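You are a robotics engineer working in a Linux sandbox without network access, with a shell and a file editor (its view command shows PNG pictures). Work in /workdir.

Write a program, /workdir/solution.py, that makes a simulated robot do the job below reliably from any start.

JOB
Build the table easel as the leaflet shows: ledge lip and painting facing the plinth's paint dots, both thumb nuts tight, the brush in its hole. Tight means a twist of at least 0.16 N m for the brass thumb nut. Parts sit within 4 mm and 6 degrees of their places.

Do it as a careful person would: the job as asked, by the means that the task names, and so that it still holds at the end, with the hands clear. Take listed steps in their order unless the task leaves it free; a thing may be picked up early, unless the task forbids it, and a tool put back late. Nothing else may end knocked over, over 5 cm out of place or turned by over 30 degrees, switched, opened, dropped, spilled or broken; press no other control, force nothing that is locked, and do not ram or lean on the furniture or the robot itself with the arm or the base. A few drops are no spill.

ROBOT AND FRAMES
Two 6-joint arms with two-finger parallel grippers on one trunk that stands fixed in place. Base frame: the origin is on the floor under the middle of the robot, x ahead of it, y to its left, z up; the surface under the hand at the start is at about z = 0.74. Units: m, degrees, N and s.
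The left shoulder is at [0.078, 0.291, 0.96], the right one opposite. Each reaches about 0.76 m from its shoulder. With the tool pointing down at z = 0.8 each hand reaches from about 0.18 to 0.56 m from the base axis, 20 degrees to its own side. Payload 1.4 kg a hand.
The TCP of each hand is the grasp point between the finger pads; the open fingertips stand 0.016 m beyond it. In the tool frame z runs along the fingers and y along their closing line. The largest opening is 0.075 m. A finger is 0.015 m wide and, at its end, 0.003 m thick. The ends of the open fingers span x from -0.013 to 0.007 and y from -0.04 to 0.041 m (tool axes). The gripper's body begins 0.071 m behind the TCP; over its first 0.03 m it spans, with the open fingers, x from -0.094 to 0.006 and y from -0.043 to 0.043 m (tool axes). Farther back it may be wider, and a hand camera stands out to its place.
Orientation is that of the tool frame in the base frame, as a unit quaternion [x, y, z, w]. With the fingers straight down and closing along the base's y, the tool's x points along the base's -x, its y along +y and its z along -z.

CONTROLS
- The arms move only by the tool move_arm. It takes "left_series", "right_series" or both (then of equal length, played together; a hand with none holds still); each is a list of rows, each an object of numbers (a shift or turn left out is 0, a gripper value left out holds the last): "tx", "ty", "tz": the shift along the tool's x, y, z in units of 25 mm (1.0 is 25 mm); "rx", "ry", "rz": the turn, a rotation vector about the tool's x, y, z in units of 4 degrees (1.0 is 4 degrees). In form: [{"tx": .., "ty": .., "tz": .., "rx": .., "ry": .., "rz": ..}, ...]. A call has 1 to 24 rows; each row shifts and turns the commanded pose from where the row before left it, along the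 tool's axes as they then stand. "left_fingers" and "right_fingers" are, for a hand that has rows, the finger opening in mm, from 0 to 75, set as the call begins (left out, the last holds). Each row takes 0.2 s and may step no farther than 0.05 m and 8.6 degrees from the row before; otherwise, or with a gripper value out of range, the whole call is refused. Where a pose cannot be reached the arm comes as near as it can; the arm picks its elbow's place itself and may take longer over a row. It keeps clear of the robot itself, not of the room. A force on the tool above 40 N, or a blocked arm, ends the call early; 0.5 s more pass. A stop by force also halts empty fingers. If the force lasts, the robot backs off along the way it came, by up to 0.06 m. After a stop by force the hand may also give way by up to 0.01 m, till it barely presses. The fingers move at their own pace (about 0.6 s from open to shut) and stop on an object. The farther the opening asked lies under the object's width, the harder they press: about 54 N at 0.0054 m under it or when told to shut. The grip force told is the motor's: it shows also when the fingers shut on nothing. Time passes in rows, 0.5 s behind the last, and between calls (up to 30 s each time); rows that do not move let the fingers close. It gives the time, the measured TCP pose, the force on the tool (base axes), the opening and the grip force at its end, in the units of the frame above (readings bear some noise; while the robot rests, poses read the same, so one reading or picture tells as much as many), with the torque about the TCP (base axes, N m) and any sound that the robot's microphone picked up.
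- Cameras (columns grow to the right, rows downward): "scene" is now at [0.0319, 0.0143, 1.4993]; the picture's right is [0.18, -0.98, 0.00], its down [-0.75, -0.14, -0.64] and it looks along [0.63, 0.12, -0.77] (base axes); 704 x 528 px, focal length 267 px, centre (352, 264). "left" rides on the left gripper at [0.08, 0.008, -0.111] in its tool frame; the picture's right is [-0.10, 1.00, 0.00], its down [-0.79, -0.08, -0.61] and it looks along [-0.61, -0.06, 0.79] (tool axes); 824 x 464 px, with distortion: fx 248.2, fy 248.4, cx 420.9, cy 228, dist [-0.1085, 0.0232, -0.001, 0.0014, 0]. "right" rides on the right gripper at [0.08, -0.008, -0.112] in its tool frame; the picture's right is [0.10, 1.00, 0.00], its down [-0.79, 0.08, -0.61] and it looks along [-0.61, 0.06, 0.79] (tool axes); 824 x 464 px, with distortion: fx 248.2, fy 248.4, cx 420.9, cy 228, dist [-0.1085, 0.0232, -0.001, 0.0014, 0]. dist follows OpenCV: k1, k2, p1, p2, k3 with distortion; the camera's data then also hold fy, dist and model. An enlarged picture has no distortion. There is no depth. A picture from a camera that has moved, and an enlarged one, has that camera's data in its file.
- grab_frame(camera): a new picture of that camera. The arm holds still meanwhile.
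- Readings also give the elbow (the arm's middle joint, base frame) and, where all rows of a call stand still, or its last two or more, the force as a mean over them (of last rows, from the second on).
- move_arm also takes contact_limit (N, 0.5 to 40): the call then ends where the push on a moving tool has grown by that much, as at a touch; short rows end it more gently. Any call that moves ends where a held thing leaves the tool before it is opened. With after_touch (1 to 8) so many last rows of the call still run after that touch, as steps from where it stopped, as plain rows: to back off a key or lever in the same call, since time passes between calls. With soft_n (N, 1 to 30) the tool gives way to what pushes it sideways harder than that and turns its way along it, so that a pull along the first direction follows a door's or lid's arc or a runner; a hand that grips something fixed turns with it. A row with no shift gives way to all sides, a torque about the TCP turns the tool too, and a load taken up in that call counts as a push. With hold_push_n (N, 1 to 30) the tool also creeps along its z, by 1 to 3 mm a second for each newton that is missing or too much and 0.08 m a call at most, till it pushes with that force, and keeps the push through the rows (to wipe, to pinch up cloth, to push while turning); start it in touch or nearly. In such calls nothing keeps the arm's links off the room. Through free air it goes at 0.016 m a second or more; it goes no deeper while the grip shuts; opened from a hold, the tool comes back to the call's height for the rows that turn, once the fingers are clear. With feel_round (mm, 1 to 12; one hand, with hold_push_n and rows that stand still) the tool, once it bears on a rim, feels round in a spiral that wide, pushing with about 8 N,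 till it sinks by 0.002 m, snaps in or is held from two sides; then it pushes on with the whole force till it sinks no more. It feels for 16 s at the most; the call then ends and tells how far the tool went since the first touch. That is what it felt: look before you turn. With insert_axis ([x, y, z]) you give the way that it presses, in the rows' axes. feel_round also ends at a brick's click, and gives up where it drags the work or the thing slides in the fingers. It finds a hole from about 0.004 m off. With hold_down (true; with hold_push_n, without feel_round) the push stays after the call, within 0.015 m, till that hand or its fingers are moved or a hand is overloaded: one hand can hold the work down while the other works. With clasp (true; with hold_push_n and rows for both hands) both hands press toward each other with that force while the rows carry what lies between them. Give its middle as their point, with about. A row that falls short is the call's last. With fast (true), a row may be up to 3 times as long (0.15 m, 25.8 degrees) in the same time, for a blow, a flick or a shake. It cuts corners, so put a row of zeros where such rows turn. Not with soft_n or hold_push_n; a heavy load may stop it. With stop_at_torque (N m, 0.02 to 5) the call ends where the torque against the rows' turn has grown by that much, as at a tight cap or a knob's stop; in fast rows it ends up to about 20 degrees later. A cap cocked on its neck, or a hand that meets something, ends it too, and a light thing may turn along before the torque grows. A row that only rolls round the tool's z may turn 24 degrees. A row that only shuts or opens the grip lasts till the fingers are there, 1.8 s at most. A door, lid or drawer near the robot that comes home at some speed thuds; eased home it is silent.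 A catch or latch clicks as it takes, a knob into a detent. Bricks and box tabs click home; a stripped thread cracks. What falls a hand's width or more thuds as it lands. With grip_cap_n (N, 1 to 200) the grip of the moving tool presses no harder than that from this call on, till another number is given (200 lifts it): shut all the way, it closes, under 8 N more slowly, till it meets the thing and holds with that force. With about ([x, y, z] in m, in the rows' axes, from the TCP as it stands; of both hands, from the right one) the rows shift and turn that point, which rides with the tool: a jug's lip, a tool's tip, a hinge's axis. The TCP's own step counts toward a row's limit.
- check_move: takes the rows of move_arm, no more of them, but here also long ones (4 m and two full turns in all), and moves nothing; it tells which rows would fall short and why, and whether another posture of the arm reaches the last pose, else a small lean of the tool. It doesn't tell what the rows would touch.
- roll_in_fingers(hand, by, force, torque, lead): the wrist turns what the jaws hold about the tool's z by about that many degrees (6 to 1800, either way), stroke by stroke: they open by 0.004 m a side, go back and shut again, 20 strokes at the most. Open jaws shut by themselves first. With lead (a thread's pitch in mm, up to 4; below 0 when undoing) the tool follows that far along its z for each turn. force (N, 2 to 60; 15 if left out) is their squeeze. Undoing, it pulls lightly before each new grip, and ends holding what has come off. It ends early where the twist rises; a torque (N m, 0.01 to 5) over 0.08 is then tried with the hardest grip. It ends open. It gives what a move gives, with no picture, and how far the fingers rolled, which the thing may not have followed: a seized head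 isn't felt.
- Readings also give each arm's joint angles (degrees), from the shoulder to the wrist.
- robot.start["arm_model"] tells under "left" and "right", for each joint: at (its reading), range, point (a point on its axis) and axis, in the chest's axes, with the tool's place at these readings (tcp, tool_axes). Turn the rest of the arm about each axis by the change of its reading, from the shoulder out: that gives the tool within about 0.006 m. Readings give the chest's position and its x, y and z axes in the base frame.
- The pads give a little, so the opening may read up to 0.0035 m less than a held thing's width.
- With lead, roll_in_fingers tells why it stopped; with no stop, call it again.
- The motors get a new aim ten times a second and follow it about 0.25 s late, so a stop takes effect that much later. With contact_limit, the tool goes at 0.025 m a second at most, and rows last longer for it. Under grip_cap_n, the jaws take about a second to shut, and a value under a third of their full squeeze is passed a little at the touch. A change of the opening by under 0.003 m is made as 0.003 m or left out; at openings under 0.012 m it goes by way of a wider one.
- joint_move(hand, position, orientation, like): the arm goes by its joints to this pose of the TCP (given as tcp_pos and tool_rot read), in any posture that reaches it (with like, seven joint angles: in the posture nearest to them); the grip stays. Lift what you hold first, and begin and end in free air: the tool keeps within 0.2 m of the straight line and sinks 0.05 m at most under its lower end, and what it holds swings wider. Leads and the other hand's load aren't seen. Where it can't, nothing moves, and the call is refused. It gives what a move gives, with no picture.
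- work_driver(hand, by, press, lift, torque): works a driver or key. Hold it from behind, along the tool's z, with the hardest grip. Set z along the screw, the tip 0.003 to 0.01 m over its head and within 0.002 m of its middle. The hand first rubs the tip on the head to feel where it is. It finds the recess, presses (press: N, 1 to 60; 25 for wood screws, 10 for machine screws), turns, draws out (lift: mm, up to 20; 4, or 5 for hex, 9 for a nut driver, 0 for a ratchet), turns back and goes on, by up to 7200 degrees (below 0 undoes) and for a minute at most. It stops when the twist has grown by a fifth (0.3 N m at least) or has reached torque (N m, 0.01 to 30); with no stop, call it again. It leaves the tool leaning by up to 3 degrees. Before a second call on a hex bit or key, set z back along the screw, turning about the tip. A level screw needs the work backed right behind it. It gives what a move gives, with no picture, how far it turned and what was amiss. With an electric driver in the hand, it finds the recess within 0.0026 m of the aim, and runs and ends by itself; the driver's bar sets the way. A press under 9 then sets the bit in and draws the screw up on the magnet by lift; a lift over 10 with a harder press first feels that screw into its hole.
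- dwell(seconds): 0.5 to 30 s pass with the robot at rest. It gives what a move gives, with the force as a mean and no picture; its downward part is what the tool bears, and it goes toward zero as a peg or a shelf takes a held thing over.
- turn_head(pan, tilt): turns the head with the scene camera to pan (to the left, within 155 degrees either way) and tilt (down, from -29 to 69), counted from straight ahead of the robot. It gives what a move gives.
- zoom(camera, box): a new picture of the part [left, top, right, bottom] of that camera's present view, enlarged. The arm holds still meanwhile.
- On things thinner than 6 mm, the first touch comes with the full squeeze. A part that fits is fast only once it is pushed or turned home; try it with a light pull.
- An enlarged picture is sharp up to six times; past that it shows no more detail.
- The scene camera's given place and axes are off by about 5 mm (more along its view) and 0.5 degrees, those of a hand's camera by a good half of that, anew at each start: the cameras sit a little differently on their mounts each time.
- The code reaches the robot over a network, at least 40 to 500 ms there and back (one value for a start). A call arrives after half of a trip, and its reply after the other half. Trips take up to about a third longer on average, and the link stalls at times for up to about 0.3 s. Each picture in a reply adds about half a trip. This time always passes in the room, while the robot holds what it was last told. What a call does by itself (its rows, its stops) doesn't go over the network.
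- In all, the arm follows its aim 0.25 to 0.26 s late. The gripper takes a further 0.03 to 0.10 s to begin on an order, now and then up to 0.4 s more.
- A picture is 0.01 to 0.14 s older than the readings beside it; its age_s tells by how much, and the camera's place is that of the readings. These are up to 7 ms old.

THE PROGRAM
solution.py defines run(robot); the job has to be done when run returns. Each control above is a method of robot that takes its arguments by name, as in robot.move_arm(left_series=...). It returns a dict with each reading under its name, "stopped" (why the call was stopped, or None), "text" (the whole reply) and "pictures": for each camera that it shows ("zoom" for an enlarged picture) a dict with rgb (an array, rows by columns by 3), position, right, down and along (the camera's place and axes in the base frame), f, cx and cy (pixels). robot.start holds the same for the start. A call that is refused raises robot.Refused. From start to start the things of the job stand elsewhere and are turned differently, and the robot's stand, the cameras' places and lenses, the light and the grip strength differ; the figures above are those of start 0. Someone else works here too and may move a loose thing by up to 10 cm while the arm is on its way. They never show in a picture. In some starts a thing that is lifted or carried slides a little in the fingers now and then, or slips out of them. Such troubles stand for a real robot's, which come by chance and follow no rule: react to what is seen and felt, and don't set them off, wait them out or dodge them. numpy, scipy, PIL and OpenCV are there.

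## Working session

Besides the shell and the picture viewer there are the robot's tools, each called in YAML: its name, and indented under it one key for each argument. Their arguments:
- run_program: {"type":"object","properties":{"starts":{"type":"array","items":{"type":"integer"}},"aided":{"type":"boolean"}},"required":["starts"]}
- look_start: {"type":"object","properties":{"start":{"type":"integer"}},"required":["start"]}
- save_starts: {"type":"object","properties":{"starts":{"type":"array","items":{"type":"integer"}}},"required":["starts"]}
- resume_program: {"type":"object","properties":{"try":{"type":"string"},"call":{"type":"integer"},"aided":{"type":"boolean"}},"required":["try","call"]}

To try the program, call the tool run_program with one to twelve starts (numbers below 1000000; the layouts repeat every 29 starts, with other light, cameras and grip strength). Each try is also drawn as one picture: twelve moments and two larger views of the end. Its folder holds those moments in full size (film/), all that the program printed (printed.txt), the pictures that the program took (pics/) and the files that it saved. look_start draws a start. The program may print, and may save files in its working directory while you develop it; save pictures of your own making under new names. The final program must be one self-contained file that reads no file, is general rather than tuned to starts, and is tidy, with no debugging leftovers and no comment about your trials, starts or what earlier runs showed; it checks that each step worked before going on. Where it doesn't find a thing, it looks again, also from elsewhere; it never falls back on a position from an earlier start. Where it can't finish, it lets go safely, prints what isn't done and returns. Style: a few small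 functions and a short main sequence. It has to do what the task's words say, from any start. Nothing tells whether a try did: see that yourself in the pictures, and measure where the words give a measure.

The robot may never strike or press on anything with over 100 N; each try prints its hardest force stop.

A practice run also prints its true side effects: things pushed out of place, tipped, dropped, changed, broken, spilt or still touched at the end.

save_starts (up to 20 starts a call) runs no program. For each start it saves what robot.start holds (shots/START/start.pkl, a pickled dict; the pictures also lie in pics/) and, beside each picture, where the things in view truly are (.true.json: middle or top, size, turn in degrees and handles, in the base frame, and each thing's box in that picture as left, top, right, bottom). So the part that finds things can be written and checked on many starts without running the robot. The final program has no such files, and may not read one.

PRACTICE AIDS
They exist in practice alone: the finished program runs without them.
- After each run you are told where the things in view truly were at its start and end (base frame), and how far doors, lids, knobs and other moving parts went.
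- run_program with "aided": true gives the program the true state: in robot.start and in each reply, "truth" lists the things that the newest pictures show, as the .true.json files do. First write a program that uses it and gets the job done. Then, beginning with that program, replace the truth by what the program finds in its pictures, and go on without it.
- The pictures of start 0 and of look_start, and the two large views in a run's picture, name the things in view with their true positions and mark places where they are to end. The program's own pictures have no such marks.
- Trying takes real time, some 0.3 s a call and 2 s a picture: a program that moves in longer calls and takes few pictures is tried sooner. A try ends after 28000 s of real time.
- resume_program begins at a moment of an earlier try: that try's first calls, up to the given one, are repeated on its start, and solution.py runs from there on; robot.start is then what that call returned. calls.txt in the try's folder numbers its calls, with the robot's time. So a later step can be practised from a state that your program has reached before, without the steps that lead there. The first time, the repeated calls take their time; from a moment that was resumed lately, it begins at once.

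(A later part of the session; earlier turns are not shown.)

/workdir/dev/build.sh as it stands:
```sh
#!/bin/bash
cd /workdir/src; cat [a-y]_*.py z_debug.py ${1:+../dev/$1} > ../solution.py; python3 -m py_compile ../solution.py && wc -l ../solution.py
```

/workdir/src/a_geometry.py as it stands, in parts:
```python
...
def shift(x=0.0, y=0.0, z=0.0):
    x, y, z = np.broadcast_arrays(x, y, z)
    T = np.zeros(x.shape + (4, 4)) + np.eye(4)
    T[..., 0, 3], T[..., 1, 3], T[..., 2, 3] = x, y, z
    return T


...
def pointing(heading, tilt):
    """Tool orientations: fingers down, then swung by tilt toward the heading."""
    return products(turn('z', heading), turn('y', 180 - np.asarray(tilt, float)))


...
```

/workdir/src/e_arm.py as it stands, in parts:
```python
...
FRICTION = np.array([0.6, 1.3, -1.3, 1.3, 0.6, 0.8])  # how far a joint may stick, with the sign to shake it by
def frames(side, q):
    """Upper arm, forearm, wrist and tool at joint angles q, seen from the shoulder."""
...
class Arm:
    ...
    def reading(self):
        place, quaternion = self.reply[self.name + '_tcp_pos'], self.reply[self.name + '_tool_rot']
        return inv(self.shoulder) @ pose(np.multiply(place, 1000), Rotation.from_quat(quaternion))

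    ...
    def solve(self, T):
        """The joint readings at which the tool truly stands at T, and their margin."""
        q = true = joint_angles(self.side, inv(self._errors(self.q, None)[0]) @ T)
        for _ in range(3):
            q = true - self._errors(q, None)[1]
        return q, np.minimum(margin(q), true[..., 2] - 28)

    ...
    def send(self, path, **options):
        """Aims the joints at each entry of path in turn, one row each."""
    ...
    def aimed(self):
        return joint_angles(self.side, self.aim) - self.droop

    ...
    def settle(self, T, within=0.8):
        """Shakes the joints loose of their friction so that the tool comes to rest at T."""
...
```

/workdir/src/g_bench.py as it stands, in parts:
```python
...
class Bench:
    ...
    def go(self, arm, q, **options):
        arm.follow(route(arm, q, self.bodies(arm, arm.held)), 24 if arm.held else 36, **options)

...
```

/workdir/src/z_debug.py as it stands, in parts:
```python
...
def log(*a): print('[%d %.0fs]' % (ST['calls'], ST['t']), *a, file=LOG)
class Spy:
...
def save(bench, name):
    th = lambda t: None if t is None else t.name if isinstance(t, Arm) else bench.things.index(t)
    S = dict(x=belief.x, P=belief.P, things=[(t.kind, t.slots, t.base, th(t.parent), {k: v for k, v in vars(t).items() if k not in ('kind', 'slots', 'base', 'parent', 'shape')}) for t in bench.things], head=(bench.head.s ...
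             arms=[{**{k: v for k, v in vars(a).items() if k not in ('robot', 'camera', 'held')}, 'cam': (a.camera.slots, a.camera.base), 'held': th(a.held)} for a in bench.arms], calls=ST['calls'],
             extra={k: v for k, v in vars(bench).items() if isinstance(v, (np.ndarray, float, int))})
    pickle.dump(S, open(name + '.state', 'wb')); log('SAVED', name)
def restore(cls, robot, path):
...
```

```bash
cd /workdir; tail -n +18 runs/009_start0/log.txt | cut -c1-220; for s in 6 15; do echo == $s; tail -n +18 runs/009_start$s/log.txt | grep -v "obs plinth.*OK" | cut -c1-220; done
```

```text
[13 24s]   obs plinth left v7 OK 0.84 [ 7.1 -5.  11.7 -0.7 -1.5  0.1] sd [0.4 0.8 1.3 0.3 0.6 0.2] -> [477.5 147.  766. ]
[16 28s]   obs plinth left v8 OK 0.85 [-3.9  8.  -3.7 -0.1  0.3  0.1] sd [0.8 1.2 1.  0.3 0.3 0.2] -> [475.2 148.1 766. ]
[19 32s]   obs plinth left v9 OK 0.85 [-0.8 -3.1  2.1 -0.3 -0.1 -0.2] sd [0.2 0.7 0.7 0.2 0.4 0.2] -> [474.9 148.9 766. ]
[22 35s]   obs plinth left v10 OK 0.94 [-0.2 -1.6  0.8 -0.2  0.   0. ] sd [0.2 0.5 0.8 0.3 0.5 0.2] -> [474.7 148.9 766. ]
[25 38s]   obs plinth left v11 OK 0.89 [-0.6  1.8  0.9  0.  -0.   0. ] sd [0.2 0.6 0.5 0.2 0.2 0.1] -> [474.4 149.3 766. ]
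[28 41s]   obs plinth left v12 OK 0.97 [-0.9 -3.1 -0.5 -0.3  0.3 -0. ] sd [0.8 0.3 1.  0.4 0.3 0.3] -> [474.  149.1 766. ]
[31 44s]   obs plinth left v13 OK 0.96 [-0.7 -0.3 -1.5  0.1  0.2  0.1] sd [1.  0.6 1.1 0.4 0.3 0.3] -> [473.9 149.2 766. ]
[34 50s]   obs plinth left v14 OK 0.98 [-0.5 -1.2  1.5 -0.2 -0.1  0.2] sd [0.2 0.3 0.8 0.5 0.7 0.1] -> [473.8 148.8 766. ]
[35 54s] left [ 5.9 -1.4 -0.4  0.1 -0.5  0.  -0.4 -0.2  0.6  1.3  0.7 -0.5  0.5  0.8  0.6  0.   0.   0.  -0.   0.  -0. ] [-2.6 -0.9  3.9 -0.2  0.1  0.2]
[39 61s]   obs plinth right v15 OK 0.92 [ -3.3 -18.5 -12.9  -1.6   3.   -2.6] sd [0.3 0.8 1.2 0.4 0.8 0.2] -> [474.1 149.1 766. ]
[42 64s]   obs plinth right v16 OK 0.82 [ 2.3 -0.1 -7.1 -0.6  1.2 -0.3] sd [0.3 1.6 0.9 0.2 0.4 0.2] -> [474.4 149.4 766. ]
[45 68s]   obs plinth right v17 OK 0.97 [ 1.9  1.1  2.   0.2 -0.2 -0. ] sd [0.8 0.5 0.8 0.3 0.3 0.2] -> [474.4 149.5 766. ]
[48 71s]   obs plinth right v18 OK 0.87 [ 4.2  1.3  2.3  0.2  0.3 -0.3] sd [0.6 1.2 0.8 0.2 0.3 0.2] -> [475.1 148.9 766. ]
[51 74s]   obs plinth right v19 OK 0.92 [ 0.5 -1.4  0.2  0.2 -0.2  0.1] sd [1.4 1.2 1.3 0.3 0.3 0.3] -> [475.1 148.9 766. ]
[54 78s]   obs plinth right v20 OK 0.90 [ 1.4  0.   1.3 -0.1  0.1  0.1] sd [1.  0.3 0.9 0.4 0.3 0.4] -> [475.3 149.4 766. ]
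[57 82s]   obs plinth right v21 OK 0.98 [-1.3  1.8  1.3  0.2  0.2 -0. ] sd [0.6 0.5 1.3 0.6 0.6 0.3] -> [475.3 149.5 766. ]
[60 84s]   obs plinth right v22 OK 0.98 [ 0.7 -0.1  0.1  0.1  0.2 -0.1] sd [0.7 0.5 1.2 0.4 0.4 0.2] -> [475.3 149.5 766. ]
[61 88s] right [-3.6  0.6  0.6 -0.6 -0.4  0.   0.8 -2.1  1.4 -3.7 -0.7 -2.   0.8  0.3  0.1  0.   0.   0.   0.   0.  -0. ] [ 0.   1.6 -3.4  0.   0.1  0. ]
[61 88s] head [ 0.1  1.8  1.   0.1  0.5 -0.7] [475.3 149.5 766. ]
[61 88s] SAVED cal
[61 88s] cpu 11.060496128
[62 93s] go [ 0.9 -2.5  4.7]
[65 101s]   settle 3 [0.2 0.5 1.7] [-0.1  0.  -0.1] droop [ 0.  -0.   0.2 -0.3 -0.   0.1]
[66 103s] line [1.2 0.9 8. ]
[68 109s]   settle 2 [ 0.3 -0.6 -0.2] [ 0.2  0.1 -0. ] droop [ 0.  -0.3  0.1 -0.3 -0.   0. ]
[69 109s]   obs plinth right v23 OK 0.89 [ 1.2  1.6  1.1 -0.3  0.2 -0. ] sd [0.4 0.2 0.4 0.1 0.1 0.1] -> [476.1 150.6 766. ]
[70 111s] go [-1.5  1.9 -0.9]
[73 120s]   settle 3 [ 0.7 -0.4 -0.5] [0.1 0.1 0.2] droop [-0.  -0.1 -0.4  0.2 -0.2 -0.2]
[74 122s] line [ 1.4  2.  12.1]
[77 130s]   settle 3 [-0.8 -0.6 -2.4] [ 0.1  0.2 -0. ] droop [ 0.  -0.  -0.6  0.4 -0.2 -0.1]
[78 130s]   obs plinth right v24 OK 0.83 [-0.5  0.   0.5  0.   0.3  0.1] sd [0.3 0.4 0.4 0.1 0.1 0.1] -> [476.3 150.7 766. ]
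[79 133s] go [-1.2  3.7  8.9]
[82 141s]   settle 3 [ 1.2 -0.1 -1.6] [ 0.2 -0.1 -0.3] droop [-0.   0.2 -0.6  0.4 -0.2  0. ]
[83 143s] line [ 1.2 -0.1 10.4]
[85 149s]   settle 2 [-0.4 -0.2 -0.5] [0.  0.1 0.1] droop [ 0.   0.5 -1.2  0.8 -0.2 -0.1]
[86 149s]   obs plinth right v25 OK 0.75 [-0.3  0.6 -0.1  0.1  0.1  0.1] sd [0.1 0.5 0.3 0.1 0.2 0.1] -> [476.3 150.8 766. ]
== 6
[34 61s] left [ 3.4 -5.  -1.5  0.2 -0.5 -0.  -0.  -0.1 -0.2  0.3  0.6 -0.7  0.4  0.6  1.2 -0.   0.   0.   0.   0.   0. ] [-1.5  0.7  0.6  0.1  0.1  0.2]
[60 102s] right [-6.9 -2.4 -0.2 -0.3 -0.2  0.   0.8 -0.9  0.2 -3.7  0.8  1.8  0.6  0.2  0.  -0.   0.  -0.  -0.  -0.   0. ] [ 0.8  0.6  1.7  0.1 -0.  -0. ]
[60 102s] head [-0.8  0.   1.3 -0.3  0.2 -0.2] [431.  96. 766.]
[60 102s] SAVED cal
[60 102s] cpu 11.039645352
[61 106s] go [-0.7 -4.   1.5]
[64 116s]   settle 3 [0.9 2.6 2.7] [-0.3 -0.4 -0.2] droop [-0.1 -0.2  0.2  0.  -0.   0.2]
[65 118s] line [1.4 1.5 7.6]
[68 127s]   settle 3 [-0.4  0.1  0.5] [ 0.1 -0.   0. ] droop [-0.  -0.2 -0.   0.   0.   0.2]
[70 130s] go [-0.2  0.7 -3.6]
[73 139s]   settle 3 [-0.4  1.3  2.3] [-0.  -0.3  0.1] droop [-0.1 -0.1 -0.1  0.  -0.2 -0.1]
[74 141s] line [1.8 2.  9.3]
[75 144s]   settle 1 [ 0.4 -0.5 -0. ] [-0.1 -0.  -0.2] droop [-0.  -0.1 -0.1  0.1 -0.1  0.1]
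[77 147s] go [-2.6 -0.7  2.5]
[80 156s]   settle 3 [-0.4  1.6 -0.7] [0.  0.  0.1] droop [-0.2 -0.6  0.3  0.1 -0.2 -0.2]
[81 158s] line [ 1.8  0.6 10.6]
[84 168s]   settle 3 [ 1.1  1.3 -0.8] [ 0.1 -0.2  0.2] droop [-0.1 -0.4  0.1  0.3 -0.1 -0.1]
== 15
[35 60s] left [ 3.4 -0.1 -1.8  0.3 -0.3  0.  -0.1 -0.5  0.4  1.6  0.6 -0.9  0.3  0.5  0.5  0.  -0.   0.   0.  -0.  -0. ] [ 2.   1.  -1.   0.   0.2  0.1]
[61 100s] right [ 4.1  1.4  0.4 -0.3 -0.8 -0.   0.   0.2  0.5  1.3 -0.7 -2.1  0.3  0.4  0.9 -0.   0.   0.   0.   0.  -0. ] [-0.2  1.4 -0.3  0.1 -0.2 -0.2]
[61 100s] head [-0.4 -0.1 -2.3  0.1  0.   0.1] [469.9  46.8 766. ]
[61 100s] SAVED cal
[61 100s] cpu 11.848014848
[62 104s] go [ 3.8 -1.2  7.6]
[65 113s]   settle 3 [-2.  -1.3 -0.6] [ 0.2  0.4 -0.1] droop [-0.  -0.3 -0.  -0.  -0.  -0. ]
[66 115s] line [ 2.8  2.7 10.4]
[68 121s]   settle 2 [-0.  -0.3  0.2] [-0.   0.  -0.1] droop [-0.1 -0.2  0.4 -0.1 -0.1 -0. ]
[70 124s] go [ 0.1 -0.1  0.3]
[73 133s]   settle 3 [-0.4 -0.4 -0.8] [-0.   0.2 -0. ] droop [-0.1 -0.5  0.1  0.2 -0.2 -0.1]
[74 135s] line [ 2.3  2.1 10.7]
[77 144s]   settle 3 [ 0.2 -0.7 -1.6] [ 0.   0.1 -0.1] droop [-0.1 -0.3 -0.1  0.  -0.2 -0. ]
[79 147s] go [-0.   1.5  5.8]
[82 156s]   settle 3 [-0.4 -0.7 -1. ] [ 0.1 -0.1 -0.1] droop [-0.1 -0.1 -0.7  0.7 -0.3 -0.2]
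[83 158s] line [ 3.6  1.6 11.3]
[86 167s]   settle 3 [-1.3 -0.  -4.1] [-0.5  0.4  0.3] droop [-0.1 -0.7  0.   0.2 -0.2 -0.2]
```

```bash
cd /workdir; cat > dev/e2.py <<'E'
def run(robot):
    robot=Spy(robot);np.set_printoptions(precision=2)
    try:
        b=restore(Bench,robot,'/workdir/runs/009_start0/cal.state');a=b.arms[1];D=[]
        for k in range(2):
            T=shift(400+60*k,0-150*k,900-50*k)@pointing(40,25+20*k)[0]
            q=a.solve(T)[0];b.go(a,q)
            for v in list(np.arange(0,2.1,.25))+list(np.arange(1.75,-2.1,-.25))+list(np.arange(-1.75,2.1,.25)):
                a.send([q+v*np.array([.6,1,-1,1,.6,.6])]);D.append(np.r_[k,v,a.q-q,a.reply['right_ft_force']])
            for i in range(4):
                a.send([a.aimed()]);D.append(np.r_[k,v,a.q-q,a.reply['right_ft_force']])
        np.save('D.npy',D)
    except Exception: log(traceback.format_exc());print('EXC')
E
dev/build.sh e2.py; sed -n 59,63p runs/009_start0/calls.txt
```

```text
1077 ../solution.py
59 84.1 s move_arm
60 84.2 s grab_frame
61 88.4 s move_arm
62 92.7 s move_arm
63 95.5 s move_arm
```

resume_program:
  try: "009_start0"
  call: 61

```text
start 0: the program ran to its end; ended at 170 s after 92 calls; force stops 0; side effects: none; picture: runs/010_start0/film.png
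truly, at the start (base frame, m): easel upright middle [0.368, -0.175, 0.764], turned -134.0 degrees; square spacer middle [0.298, 0.166, 0.752], turned 79.0 degrees; easel upright middle [0.428, -0.177, 0.764], turned -134.0 degrees; square spacer middle [0.48, -0.169, 0.76], turned -75.0 degrees; easel ledge middle [0.352, 0.435, 0.766], turned -90.0 degrees; painted canvas middle [0.579, 0.435, 0.798], turned -90.0 degrees; grooved clamp bar middle [0.433, 0.435, 0.764], turned -90.0 degrees; top rail middle [0.503, 0.435, 0.761], turned -90.0 degrees; chubby brush middle [0.566, -0.239, 0.815], turned -92.0 degrees; brass thumb nut middle [0.337, 0.046, 0.747], turned -134.0 degrees; brass thumb nut middle [0.602, -0.174, 0.755], turned -7.0 degrees; easel plinth middle [0.475, 0.145, 0.753], turned -90.0 degrees; upright board middle [0.448, -0.175, 0.755], turned -92.0 degrees; ledge board middle [0.448, 0.435, 0.751], turned -90.0 degrees
truly, at the end (base frame, m): easel upright middle [0.368, -0.175, 0.764], turned -134.0 degrees; square spacer middle [0.298, 0.166, 0.752], turned 79.0 degrees; easel upright middle [0.428, -0.177, 0.764], turned -134.0 degrees; square spacer middle [0.48, -0.169, 0.76], turned -75.0 degrees; easel ledge middle [0.352, 0.435, 0.766], turned -90.0 degrees; painted canvas middle [0.579, 0.435, 0.798], turned -90.0 degrees; grooved clamp bar middle [0.433, 0.435, 0.764], turned -90.0 degrees; top rail middle [0.503, 0.435, 0.761], turned -90.0 degrees; chubby brush middle [0.566, -0.239, 0.815], turned -92.0 degrees; brass thumb nut middle [0.337, 0.046, 0.747], turned -134.0 degrees; brass thumb nut middle [0.602, -0.174, 0.755], turned -7.0 degrees; upright board middle [0.448, -0.175, 0.755], turned -92.0 degrees; easel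 plinth middle [0.475, 0.145, 0.753], turned -90.0 degrees; ledge board middle [0.448, 0.435, 0.751], turned -90.0 degrees; easel leaflet middle [0.818, 0.096, 0.873], turned -106.0 degrees
```

```bash
cd /workdir; cat runs/010_start0/log.txt | cut -c1-250 | tail; ls runs/010_start0; python3 -c "import matplotlib; print(matplotlib.__version__)"
```

```text
D.npy
calls.txt
film
film.png
log.txt
printed.txt
solution.pyTraceback (most recent call last):
  File "<string>", line 1, in <module>
    import matplotlib; print(matplotlib.__version__)
    ^^^^^^^^^^^^^^^^^
ModuleNotFoundError: No module named 'matplotlib'
```

```bash
cd /workdir; python3 - <<'E'
import numpy as np
np.set_printoptions(precision=2,suppress=True,linewidth=150)
D=np.load('runs/010_start0/D.npy')
for r in D[:45]: print(r[1],r[2:8],r[8:])
print()
for r in D[45::2]: print(r[1],r[2:8],r[8:])
E
```

```text
0.0 [-0.37 -0.59  0.41  0.34 -0.17  0.36] [-1.4 -1.8  0.6]
0.25 [-0.19 -0.11 -0.06  0.31 -0.15  0.27] [-1.9 -3.1  0.2]
0.5 [-0.1  -0.1  -0.09  0.35 -0.14  0.25] [-1.4 -2.3 -0.4]
0.75 [ 0.05 -0.08 -0.09  0.36  0.04  0.48] [-0.4 -0.8  0.6]
1.0 [ 0.25  0.43 -0.59  0.86  0.35  0.29] [-1.9 -2.8 -1.1]
1.25 [ 0.31  0.44 -0.6   0.86  0.37  0.35] [-2.1 -2.1 -0.1]
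1.5 [ 0.52  0.9  -1.    1.12  0.29  0.46] [-4.7 -4.4 -1.4]
1.75 [ 0.87  1.4  -1.75  1.87  1.01  0.98] [-1.8 -2.3 -0.2]
2.0 [ 0.84  1.41 -1.58  1.64  0.89  0.97] [-0.7 -1.9 -0.2]
1.75 [ 0.82  1.54 -1.78  1.81  0.84  0.96] [-2.9 -3.2 -0.8]
1.5 [ 0.8   1.45 -1.64  1.66  0.88  0.93] [-0.5  0.2  1.2]
1.25 [ 0.67  1.4  -1.6   1.67  0.86  0.92] [-0.3 -0.6 -0.2]
1.0 [ 0.66  1.43 -1.21  1.1   0.79  0.92] [3.  1.8 0.7]
0.75 [ 0.53  1.38 -1.15  1.09  0.74  0.79] [0.9 2.  1.3]
0.5 [ 0.44  1.31 -1.03  0.94  0.46  0.5 ] [1.9 2.3 0.9]
0.25 [ 0.45  1.35 -1.04  0.99  0.67  0.47] [2.2 1.7 0.5]
0.0 [ 0.24  0.95 -0.34  0.46  0.35  0.43] [ 4.7  2.7 -0.2]
-0.25 [ 0.13  0.8  -0.25  0.36  0.26  0.44] [ 1.4  2.1 -0.3]
-0.5 [0.01 0.47 0.13 0.01 0.05 0.1 ] [ 1.1  1.8 -0.5]
-0.75 [-0.1   0.5   0.06  0.05  0.01  0.  ] [ 0.3  0.5 -0.9]
-1.0 [-0.25  0.06  0.26 -0.22 -0.05  0.08] [-0.3  0.3  0.1]
-1.25 [-0.46 -0.41  0.91 -0.82 -0.52 -0.33] [4.3 3.6 0. ]
-1.5 [-0.48 -0.47  1.   -0.9  -0.38 -0.39] [0.2 3.2 0.3]
-1.75 [-0.77 -0.8   1.11 -1.07 -0.88 -0.84] [1.1 2.2 0.4]
-2.0 [-0.8  -0.77  1.06 -1.   -0.78 -0.88] [2.6 1.9 0. ]
-1.75 [-0.87 -0.8   1.11 -1.02 -0.81 -0.94] [2.6 2.6 0. ]
-1.5 [-0.83 -0.81  1.12 -1.03 -0.79 -0.91] [ 0.5  0.6 -0.2]
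-1.25 [-0.78 -0.8   1.11 -1.02 -0.78 -0.86] [0.9 1.2 0.4]
-1.0 [-0.67 -0.75  1.08 -1.03 -0.75 -0.87] [1.7 0.8 0.9]
-0.75 [-0.61 -0.7   1.   -0.74 -0.66 -0.57] [-2.6 -2.7 -2. ]
-0.5 [-0.62 -0.81  1.16 -0.95 -0.73 -0.56] [-1.6 -2.1  1.4]
-0.25 [-0.48 -0.81  1.11 -0.83 -0.49 -0.62] [-2.  -1.8 -0.4]
0.0 [-0.43 -0.54  0.58 -0.36 -0.23 -0.21] [-2.8 -2.3 -1.3]
0.25 [-0.2  -0.44  0.59 -0.49 -0.17 -0.14] [-0.8 -2.8 -0.5]
0.5 [-0.11 -0.32  0.49 -0.39 -0.18 -0.05] [-2.5 -2.2  0.5]
0.75 [ 0.22  0.03 -0.03  0.1   0.45  0.31] [-1.9 -2.8 -1.4]
1.0 [ 0.23  0.05 -0.05  0.11  0.46  0.32] [-1.7 -2.8 -0.6]
1.25 [ 0.3   0.45 -0.34  0.59  0.36  0.34] [-2.1 -3.1 -0.8]
1.5 [ 0.41  0.67 -0.5   0.78  0.41  0.33] [-1.9 -1.6 -0.7]
1.75 [ 0.58  0.89 -0.66  0.88  0.57  0.73] [-4.  -4.8 -0.7]
2.0 [ 0.88  1.33 -1.22  1.36  0.84  0.65] [-2.1 -2.6 -1. ]
2.0 [ 0.88  1.32 -1.23  1.38  0.84  0.65] [-2.1 -1.8 -0.7]
2.0 [ 0.89  1.34 -1.26  1.39  0.85  0.66] [-2.7 -2.2 -0.4]
2.0 [ 0.89  1.34 -1.26  1.39  0.85  0.66] [-2.7 -1.6  0.3]
2.0 [ 0.9   1.35 -1.28  1.4   0.85  0.67] [-2.2 -2.  -0.3]

0.0 [ 0.17  0.76 -0.79  1.16  0.75  0.51] [ 2.   0.9 -0.5]
0.5 [ 0.29  0.83 -0.51  0.4   0.82  0.64] [ 1.1  0.6 -0.2]
1.0 [ 0.49  0.78 -0.49  0.86  0.88  0.62] [-0.9 -0.5  0.6]
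1.5 [ 0.56  0.92 -0.86  0.96  0.94  0.7 ] [-1.9 -1.3 -0.6]
2.0 [ 0.74  1.51 -1.38  1.35  0.8   0.78] [-2.  -1.4  0.4]
1.5 [ 0.77  1.49 -1.44  1.53  0.92  0.75] [-0.4 -0.6 -0.7]
1.0 [ 0.56  1.48 -1.37  1.41  0.8   0.59] [1.  1.2 0.4]
0.5 [ 0.42  1.24 -0.97  1.17  0.66  0.35] [ 3.4  2.2 -1.6]
0.0 [ 0.07  0.93 -0.42  0.23  0.25  0.3 ] [ 3.   1.8 -0.5]
-0.5 [-0.18  0.48 -0.32  0.3   0.05  0.01] [ 0.8  0.5 -1.2]
-1.0 [-0.27  0.    0.3  -0.28 -0.1  -0.26] [ 1.8  0.8 -0.6]
-1.5 [-0.64 -0.65  1.1  -0.94 -0.39 -0.63] [ 1.9  1.  -0.7]
-2.0 [-0.81 -1.4   1.8  -1.64 -0.77 -0.65] [ 1.9  0.5 -0.7]
-1.5 [-0.75 -1.41  1.85 -1.69 -0.73 -0.6 ] [-0.4  0.9  0.3]
-1.0 [-0.64 -1.37  1.69 -1.32 -0.84 -0.72] [-1.1 -0.5  0.2]
-0.5 [-0.54 -1.19  1.17 -1.03 -0.69 -0.41] [-3.1 -0.8  0.1]
0.0 [-0.19 -0.56  0.53 -0.34 -0.06 -0.17] [-4.1 -1.4  0.3]
0.5 [-0.12 -0.17  0.    0.15 -0.11 -0.09] [-1.2 -1.2  0.7]
1.0 [ 0.12  0.24 -0.23  0.37  0.13  0.3 ] [-1.5 -1.2  0.1]
1.5 [ 0.59  0.97 -0.68  0.75  0.62  0.44] [-2.  -0.6 -0.9]
2.0 [ 0.67  1.51 -1.43  1.52  0.64  0.74] [-1.8 -0.9  0.4]
2.0 [ 0.68  1.52 -1.47  1.55  0.65  0.75] [-1.1 -0.7  0. ]
2.0 [ 0.69  1.52 -1.47  1.55  0.66  0.76] [-3.1 -1.8  0.7]
```

```bash
cd /workdir; cat > dev/e2.py <<'E'
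def run(robot):
    robot=Spy(robot);np.set_printoptions(precision=2)
    try:
        b=restore(Bench,robot,'/workdir/runs/009_start0/cal.state');a=b.arms[1];D=[]
        T=shift(400,0,900)@pointing(40,25)[0]
        q=a.solve(T)[0];b.go(a,q);a.settle(T);q=a.aimed()
        def rec(tag,v): log(tag,'%.2f'%v,a.q-q,np.array(a.reply['right_joint angles'])[[0,1,3,4,5,6]]-q,(a.reading()-a.aim)[:3,3])
        for i in range(8):
            a.send([q+0.002*(i%2)]);rec('tiny',0)
        for i in range(8):
            a.send([q+0.05*(i%2)]);rec('small',0)
        for i in range(6):
            a.send([q+0.05*(j%2) for j in range(10)]);rec('small10',0)
        for v in list(np.arange(0,2.6,.2)):
            a.send([q+v*np.array([.6,1,-1,1,.6,.6])]);rec('ramp',v)
        log(a.reply['text'])
    except Exception: log(traceback.format_exc());print('EXC')
E
dev/build.sh e2.py
```

```text
1081 ../solution.py
```

resume_program:
  try: "009_start0"
  call: 61

```text
start 0: the program ran to its end; ended at 141 s after 39 calls; force stops 0; side effects: none; picture: runs/011_start0/film.png
truly, at the start (base frame, m): easel upright middle [0.368, -0.175, 0.764], turned -134.0 degrees; square spacer middle [0.298, 0.166, 0.752], turned 79.0 degrees; easel upright middle [0.428, -0.177, 0.764], turned -134.0 degrees; square spacer middle [0.48, -0.169, 0.76], turned -75.0 degrees; easel ledge middle [0.352, 0.435, 0.766], turned -90.0 degrees; painted canvas middle [0.579, 0.435, 0.798], turned -90.0 degrees; grooved clamp bar middle [0.433, 0.435, 0.764], turned -90.0 degrees; top rail middle [0.503, 0.435, 0.761], turned -90.0 degrees; chubby brush middle [0.566, -0.239, 0.815], turned -92.0 degrees; brass thumb nut middle [0.337, 0.046, 0.747], turned -134.0 degrees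; brass thumb nut middle [0.602, -0.174, 0.755], turned -7.0 degrees; easel plinth middle [0.475, 0.145, 0.753], turned -90.0 degrees; upright board middle [0.448, -0.175, 0.755], turned -92.0 degrees; ledge board middle [0.448, 0.435, 0.751], turned -90.0 degrees
truly, at the end (base frame, m): easel upright middle [0.368, -0.175, 0.764], turned -134.0 degrees; square spacer middle [0.298, 0.166, 0.752], turned 79.0 degrees; easel upright middle [0.428, -0.177, 0.764], turned -134.0 degrees; square spacer middle [0.48, -0.169, 0.76], turned -75.0 degrees; easel ledge middle [0.352, 0.435, 0.766], turned -90.0 degrees; painted canvas middle [0.579, 0.435, 0.798], turned -90.0 degrees; grooved clamp bar middle [0.433, 0.435, 0.764], turned -90.0 degrees; top rail middle [0.503, 0.435, 0.761], turned -90.0 degrees; chubby brush middle [0.566, -0.239, 0.815], turned -92.0 degrees; brass thumb nut middle [0.337, 0.046, 0.747], turned -134.0 degrees; brass thumb nut middle [0.602, -0.174, 0.755], turned -7.0 degrees; easel plinth middle [0.475, 0.145, 0.753], turned -90.0 degrees; upright board middle [0.448, -0.175, 0.755], turned -92.0 degrees; ledge board middle [0.448, 0.435, 0.751], turned -90.0 degrees; easel leaflet middle [0.818, 0.096, 0.873], turned -106.0 degrees
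```

```bash
cd /workdir; cat runs/011_start0/log.txt | cut -c1-250 | head -42
```

```text
[65 101s]   settle 3 [-0.26  0.6   1.26] [-0.1  -0.17 -0.29] droop [ 0.   -0.08 -0.26  0.08 -0.03  0.12]
[66 102s] tiny 0.00 [ 0.   -0.05  0.02 -0.01 -0.02 -0.05] [ 0.01 -0.03 -0.1   0.06  0.01  0.01] [-0.73 -0.8  -1.6 ]
[67 102s] tiny 0.00 [ 0.   -0.05  0.02 -0.01 -0.02 -0.05] [ 0.01 -0.03 -0.1   0.06  0.01  0.01] [-0.71 -0.79 -1.57]
[68 103s] tiny 0.00 [-0.09  0.05 -0.15  0.16 -0.07 -0.03] [-0.09  0.07 -0.1   0.06  0.01  0.01] [-0.33 -1.2  -1.6 ]
[69 104s] tiny 0.00 [ 0.   -0.05  0.    0.01 -0.02 -0.05] [ 0.01 -0.03 -0.1   0.06  0.01  0.01] [-0.71 -0.79 -1.47]
[70 105s] tiny 0.00 [ 0.   -0.05  0.    0.01 -0.02 -0.05] [ 0.01 -0.03 -0.1   0.06  0.01  0.01] [-0.73 -0.8  -1.5 ]
[71 106s] tiny 0.00 [ 0.   -0.05  0.    0.01 -0.02 -0.05] [ 0.01 -0.03 -0.1   0.06  0.01  0.01] [-0.71 -0.79 -1.47]
[72 106s] tiny 0.00 [ 0.   -0.05  0.    0.01 -0.02 -0.05] [ 0.01 -0.03 -0.1   0.06  0.01  0.01] [-0.73 -0.8  -1.5 ]
[73 107s] tiny 0.00 [ 0.04  0.06 -0.16  0.17 -0.05 -0.02] [ 0.11  0.07 -0.1   0.06  0.01  0.01] [-0.91 -0.49 -1.57]
[74 108s] small 0.00 [ 0.01 -0.02 -0.04  0.03 -0.02 -0.05] [ 0.01  0.07 -0.1   0.06  0.01  0.01] [-0.63 -0.7  -1.5 ]
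[75 109s] small 0.00 [ 0.02 -0.03 -0.06  0.05 -0.01 -0.03] [ 0.01 -0.03 -0.1   0.06  0.01  0.01] [-0.15 -0.48 -0.72]
[76 110s] small 0.00 [-0.05  0.12 -0.26  0.25  0.05 -0.01] [-0.09  0.07 -0.1   0.06  0.01  0.01] [-0.23 -1.1  -1.6 ]
[77 111s] small 0.00 [ 0.02 -0.01 -0.08  0.06 -0.01 -0.04] [ 0.01 -0.03 -0.1   0.06  0.01  0.01] [-0.05 -0.48 -0.72]
[78 112s] small 0.00 [ 0.02 -0.01 -0.08  0.06 -0.01 -0.04] [ 0.01 -0.03 -0.1   0.06  0.01  0.01] [-0.63 -0.6  -1.4 ]
[79 112s] small 0.00 [ 0.02 -0.01 -0.08  0.06 -0.01 -0.04] [ 0.01 -0.03 -0.1   0.06  0.01  0.01] [-0.05 -0.48 -0.72]
[80 113s] small 0.00 [ 0.02 -0.01 -0.08  0.06 -0.01 -0.04] [ 0.01 -0.03 -0.1   0.06  0.01  0.01] [-0.63 -0.6  -1.4 ]
[81 114s] small 0.00 [ 0.07 -0.01 -0.04  0.01  0.01  0.01] [ 0.11  0.07 -0.1   0.06  0.01  0.01] [-0.35 -0.18 -0.92]
[82 117s] small10 0.00 [-0.05 -0.02 -0.19  0.16 -0.02  0.  ] [-0.09 -0.03 -0.2   0.06  0.01  0.01] [ 0.35 -0.78 -0.22]
[83 119s] small10 0.00 [-0.   -0.   -0.19  0.15  0.    0.05] [ 0.01  0.07 -0.2   0.06  0.01  0.01] [ 0.15 -0.48 -0.32]
[84 122s] small10 0.00 [ 0.01  0.02 -0.24  0.19 -0.02 -0.05] [ 0.01  0.07 -0.2   0.06  0.01  0.01] [ 0.15 -0.38 -0.22]
[85 125s] small10 0.00 [-0.    0.03 -0.25  0.19  0.    0.05] [ 0.01  0.07 -0.2   0.06  0.01  0.01] [ 0.25 -0.38 -0.22]
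[86 127s] small10 0.00 [ 0.04  0.09 -0.34  0.21 -0.   -0.02] [ 0.01  0.07 -0.2   0.06  0.01  0.01] [ 0.25  0.02 -0.32]
[87 130s] small10 0.00 [ 0.06 -0.   -0.19  0.05  0.04 -0.01] [ 0.01  0.07 -0.2   0.06  0.01  0.01] [ 0.25  0.02 -0.22]
[88 131s] ramp 0.00 [ 0.06 -0.   -0.19  0.05  0.04 -0.01] [ 0.01  0.07 -0.2   0.06  0.01  0.01] [-0.33 -0.1  -0.9 ]
[89 132s] ramp 0.20 [ 0.07  0.01 -0.21  0.06  0.05 -0.  ] [ 0.01  0.07 -0.2   0.06  0.01  0.01] [ 0.14 -0.5  -0.26]
[90 133s] ramp 0.40 [ 0.14  0.01 -0.2   0.04  0.05 -0.08] [ 0.11 -0.03 -0.2   0.06  0.01  0.01] [ 0.3  -0.59  0.37]
[91 133s] ramp 0.60 [ 0.23  0.11 -0.63  0.67  0.25  0.23] [ 0.21  0.07 -0.7   0.66  0.21  0.31] [ 0.18 -1.19  1.91]
[92 134s] ramp 0.80 [ 0.26  0.23 -0.74  0.78  0.25  0.41] [ 0.21  0.17 -0.7   0.66  0.21  0.41] [ 0.35 -1.38  2.14]
[93 135s] ramp 1.00 [ 0.26  0.19 -0.67  0.71  0.15  0.43] [ 0.31  0.17 -0.7   0.66  0.21  0.41] [ 0.63 -1.67  2.77]
[94 136s] ramp 1.20 [ 0.39  0.38 -0.76  0.76  0.24  0.43] [ 0.41  0.37 -0.7   0.66  0.21  0.41] [ 0.6  -1.56  2.4 ]
[95 137s] ramp 1.40 [ 0.7   0.82 -1.08  1.08  0.83  0.89] [ 0.61  0.77 -1.1   1.06  0.71  0.71] [ 0.28 -1.35  1.13]
[96 138s] ramp 1.60 [ 0.71  0.98 -1.19  1.13  0.77  0.8 ] [ 0.71  0.97 -1.1   1.06  0.71  0.81] [ 0.77 -1.63  1.06]
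[97 139s] ramp 1.80 [ 0.85  0.85 -0.94  0.92  0.87  0.93] [ 0.81  0.97 -1.1   1.06  0.81  0.91] [ 0.45 -1.51  1.59]
[98 140s] ramp 2.00 [ 0.89  1.34 -1.56  1.41  0.84  0.87] [ 0.81  1.27 -1.5   1.36  0.81  0.91] [ 1.14 -1.39  1.32]
[99 140s] ramp 2.20 [ 0.95  1.44 -1.59  1.45  0.88  1.28] [ 1.01  1.47 -1.7   1.46  0.91  1.21] [ 1.13 -1.47  1.35]
[100 141s] ramp 2.40 [ 1.15  1.8  -2.12  2.02  1.24  1.21] [ 1.11  1.77 -2.    1.96  1.21  1.21] [ 1.22 -1.64  1.58]
[100 141s] time_s: 141.2
left_tcp_pos: [0.2824, 0.479, 1.1275]
left_tool_rot: [-0.249, 0.801, 0.155, 0.522]
left_ft_force: [-0.4, -0.7, 0.7]
left_moment: [-0.04, -0.01, -0.01]
left_width: 0.0749
```

```bash
cd /workdir; cat > dev/e2.py <<'E'
def run(robot):
    robot=Spy(robot);np.set_printoptions(precision=2)
    try:
        b=restore(Bench,robot,'/workdir/runs/009_start0/cal.state');a=b.arms[1];D=[]
        J=lambda: np.array(a.reply['right_joint angles'])[[0,1,3,4,5,6]]
        for T in (shift(400,0,900)@pointing(40,25)[0],shift(420,100,860)@pointing(60,55)[0]):
          q=a.solve(T)[0];b.go(a,q);P=frames(1,q)[-1]
          def rec(tag): log(tag,J()-q,(frames(1,J())[-1]-P)[:3,3])
          s=np.array([.6,1,-1,1,.6,.6]);
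          for name,pre in (('A',[-2,-2]),('B',[-2,-2,-1,0])):
            lead=s*.55
            for i in range(6):
              a.send([q+k*s for k in pre]+[q+lead]*2);rec(name);lead=lead+(q-J())*(1 if i<1 else .6)
          log(lead)
          for i in range(4):
            a.send(q+np.outer(np.r_[np.linspace(1.3,.5,8)*np.resize([1,-1],8),0],FRICTION));rec('dither')
    except Exception: log(traceback.format_exc());print('EXC')
E
dev/build.sh e2.py
```

```text
1081 ../solution.py
```

resume_program:
  try: "009_start0"
  call: 61

```text
start 0: the program ran to its end; ended at 153 s after 34 calls; force stops 0; side effects: none; picture: runs/012_start0/film.png
truly, at the start (base frame, m): easel upright middle [0.368, -0.175, 0.764], turned -134.0 degrees; square spacer middle [0.298, 0.166, 0.752], turned 79.0 degrees; easel upright middle [0.428, -0.177, 0.764], turned -134.0 degrees; square spacer middle [0.48, -0.169, 0.76], turned -75.0 degrees; easel ledge middle [0.352, 0.435, 0.766], turned -90.0 degrees; painted canvas middle [0.579, 0.435, 0.798], turned -90.0 degrees; grooved clamp bar middle [0.433, 0.435, 0.764], turned -90.0 degrees; top rail middle [0.503, 0.435, 0.761], turned -90.0 degrees; chubby brush middle [0.566, -0.239, 0.815], turned -92.0 degrees; brass thumb nut middle [0.337, 0.046, 0.747], turned -134.0 degrees; brass thumb nut middle [0.602, -0.174, 0.755], turned -7.0 degrees; easel plinth middle [0.475, 0.145, 0.753], turned -90.0 degrees; upright board middle [0.448, -0.175, 0.755], turned -92.0 degrees; ledge board middle [0.448, 0.435, 0.751], turned -90.0 degrees
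truly, at the end (base frame, m): easel upright middle [0.368, -0.175, 0.764], turned -134.0 degrees; square spacer middle [0.298, 0.166, 0.752], turned 79.0 degrees; easel upright middle [0.428, -0.177, 0.764], turned -134.0 degrees; easel ledge middle [0.352, 0.435, 0.766], turned -90.0 degrees; painted canvas middle [0.579, 0.435, 0.798], turned -90.0 degrees; grooved clamp bar middle [0.433, 0.435, 0.764], turned -90.0 degrees; top rail middle [0.503, 0.435, 0.761], turned -90.0 degrees; chubby brush middle [0.566, -0.239, 0.815], turned -92.0 degrees; brass thumb nut middle [0.337, 0.046, 0.747], turned -134.0 degrees; brass thumb nut middle [0.602, -0.174, 0.755], turned -7.0 degrees; easel plinth middle [0.475, 0.145, 0.753], turned -90.0 degrees; upright board middle [0.448, -0.175, 0.755], turned -92.0 degrees; ledge board middle [0.448, 0.435, 0.751], turned -90.0 degrees; easel leaflet middle [0.818, 0.096, 0.873], turned -106.0 degrees
```

```bash
cd /workdir; cat runs/012_start0/log.txt | cut -c1-250 | head -42
```

```text
[63 94s] A [-0.03  0.05 -0.11  0.07  0.16  0.04] [ 0.58 -0.36  0.13]
[64 95s] A [-0.13 -0.55  0.39 -0.03 -0.04  0.04] [-0.42 -1.46  2.12]
[65 96s] A [ 0.07  0.05 -0.11 -0.03  0.06  0.04] [0.21 0.73 0.22]
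[66 98s] A [-0.03 -0.05  0.19 -0.03 -0.14 -0.06] [-0.7  -0.4  -0.57]
[67 99s] A [-0.13  0.25 -0.61  0.37 -0.04 -0.26] [ 1.67 -0.01  0.96]
[68 101s] A [ 0.07 -0.05 -0.31  0.17 -0.14  0.34] [-0.08  1.54  1.84]
[69 103s] B [ 0.17 -0.25 -0.01  0.07  0.26  0.14] [-0.42  0.56  1.86]
[70 104s] B [-0.23 -0.05  0.39 -0.13 -0.04 -0.26] [ 0.11 -2.33 -1.52]
[71 106s] B [-0.13 -0.15  0.29 -0.33 -0.24  0.04] [ 0.22 -0.16 -0.09]
[72 108s] B [ 0.07  0.05 -0.01 -0.13  0.16  0.14] [ 0.28  0.51 -0.21]
[73 110s] B [-0.03  0.15 -0.31  0.37  0.06 -0.16] [ 0.22 -0.48  0.17]
[74 112s] B [-0.03 -0.05 -0.01 -0.23 -0.34 -0.26] [0.43 1.12 0.63]
[74 112s] [ 0.36  0.84 -0.77  0.76  0.31  0.5 ]
[75 114s] dither [-0.13  0.15 -0.11  0.07  0.06 -0.06] [ 0.85 -0.87 -0.61]
[76 117s] dither [-0.03  0.35  0.09 -0.13  0.06 -0.16] [ 0.07 -0.6  -2.96]
[77 119s] dither [-0.03  0.35  0.09 -0.03  0.06 -0.06] [-0.29 -0.81 -3.04]
[78 122s] dither [ 0.07  0.25  0.19 -0.03  0.16 -0.06] [-0.91 -0.7  -2.81]
[80 125s] A [ 0.05 -0.04 -0.26  0.11  0.4   0.1 ] [1.39 0.48 1.58]
[81 126s] A [-0.15  0.06  0.14 -0.39 -0.4  -0.1 ] [ 0.43 -0.06 -0.23]
[82 128s] A [-0.15 -0.24  0.24 -0.09 -0.1   0.1 ] [ 0.29 -1.17  0.9 ]
[83 129s] A [-0.25 -0.04 -0.16  0.31 -0.2  -0.4 ] [ 1.52 -1.41  0.57]
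[84 131s] A [ 0.25 -0.04  0.24 -0.19  0.2   0.2 ] [-1.87  0.84 -0.71]
[85 132s] A [-0.15 -0.24  0.34 -0.19  0.    0.1 ] [ 0.34 -1.52  0.51]
[86 134s] B [-0.05 -0.34 -0.16 -0.09  0.1  -0.1 ] [1.98 0.73 4.28]
[87 136s] B [-0.05  0.26  0.14 -0.29 -0.2  -0.  ] [-0.38 -0.23 -2.37]
[88 138s] B [-0.05  0.06  0.24 -0.19  0.1   0.1 ] [-0.12 -1.07 -1.58]
[89 140s] B [ 0.15  0.16 -0.26  0.61  0.1  -0.1 ] [-1.29  0.19 -1.49]
[90 142s] B [ 0.05 -0.04  0.04 -0.29  0.2  -0.  ] [0.69 0.5  0.83]
[91 144s] B [-0.25  0.06  0.14 -0.19 -0.2  -0.1 ] [ 1.1  -1.5  -0.85]
[91 144s] [ 0.47  0.58 -0.56  0.84  0.22  0.5 ]
[92 146s] dither [-0.05  0.46 -0.06 -0.19 -0.1  -0.1 ] [ 0.23 -0.15 -3.21]
[93 148s] dither [-0.05  0.46 -0.06 -0.29  0.1  -0.  ] [ 0.85 -0.24 -3.  ]
[94 151s] dither [-0.05  0.36  0.14  0.01  0.1  -0.  ] [-0.54 -1.56 -4.18]
[95 153s] dither [-0.15  0.46  0.04  0.11  0.   -0.1 ] [ 0.02 -2.03 -4.69]
```

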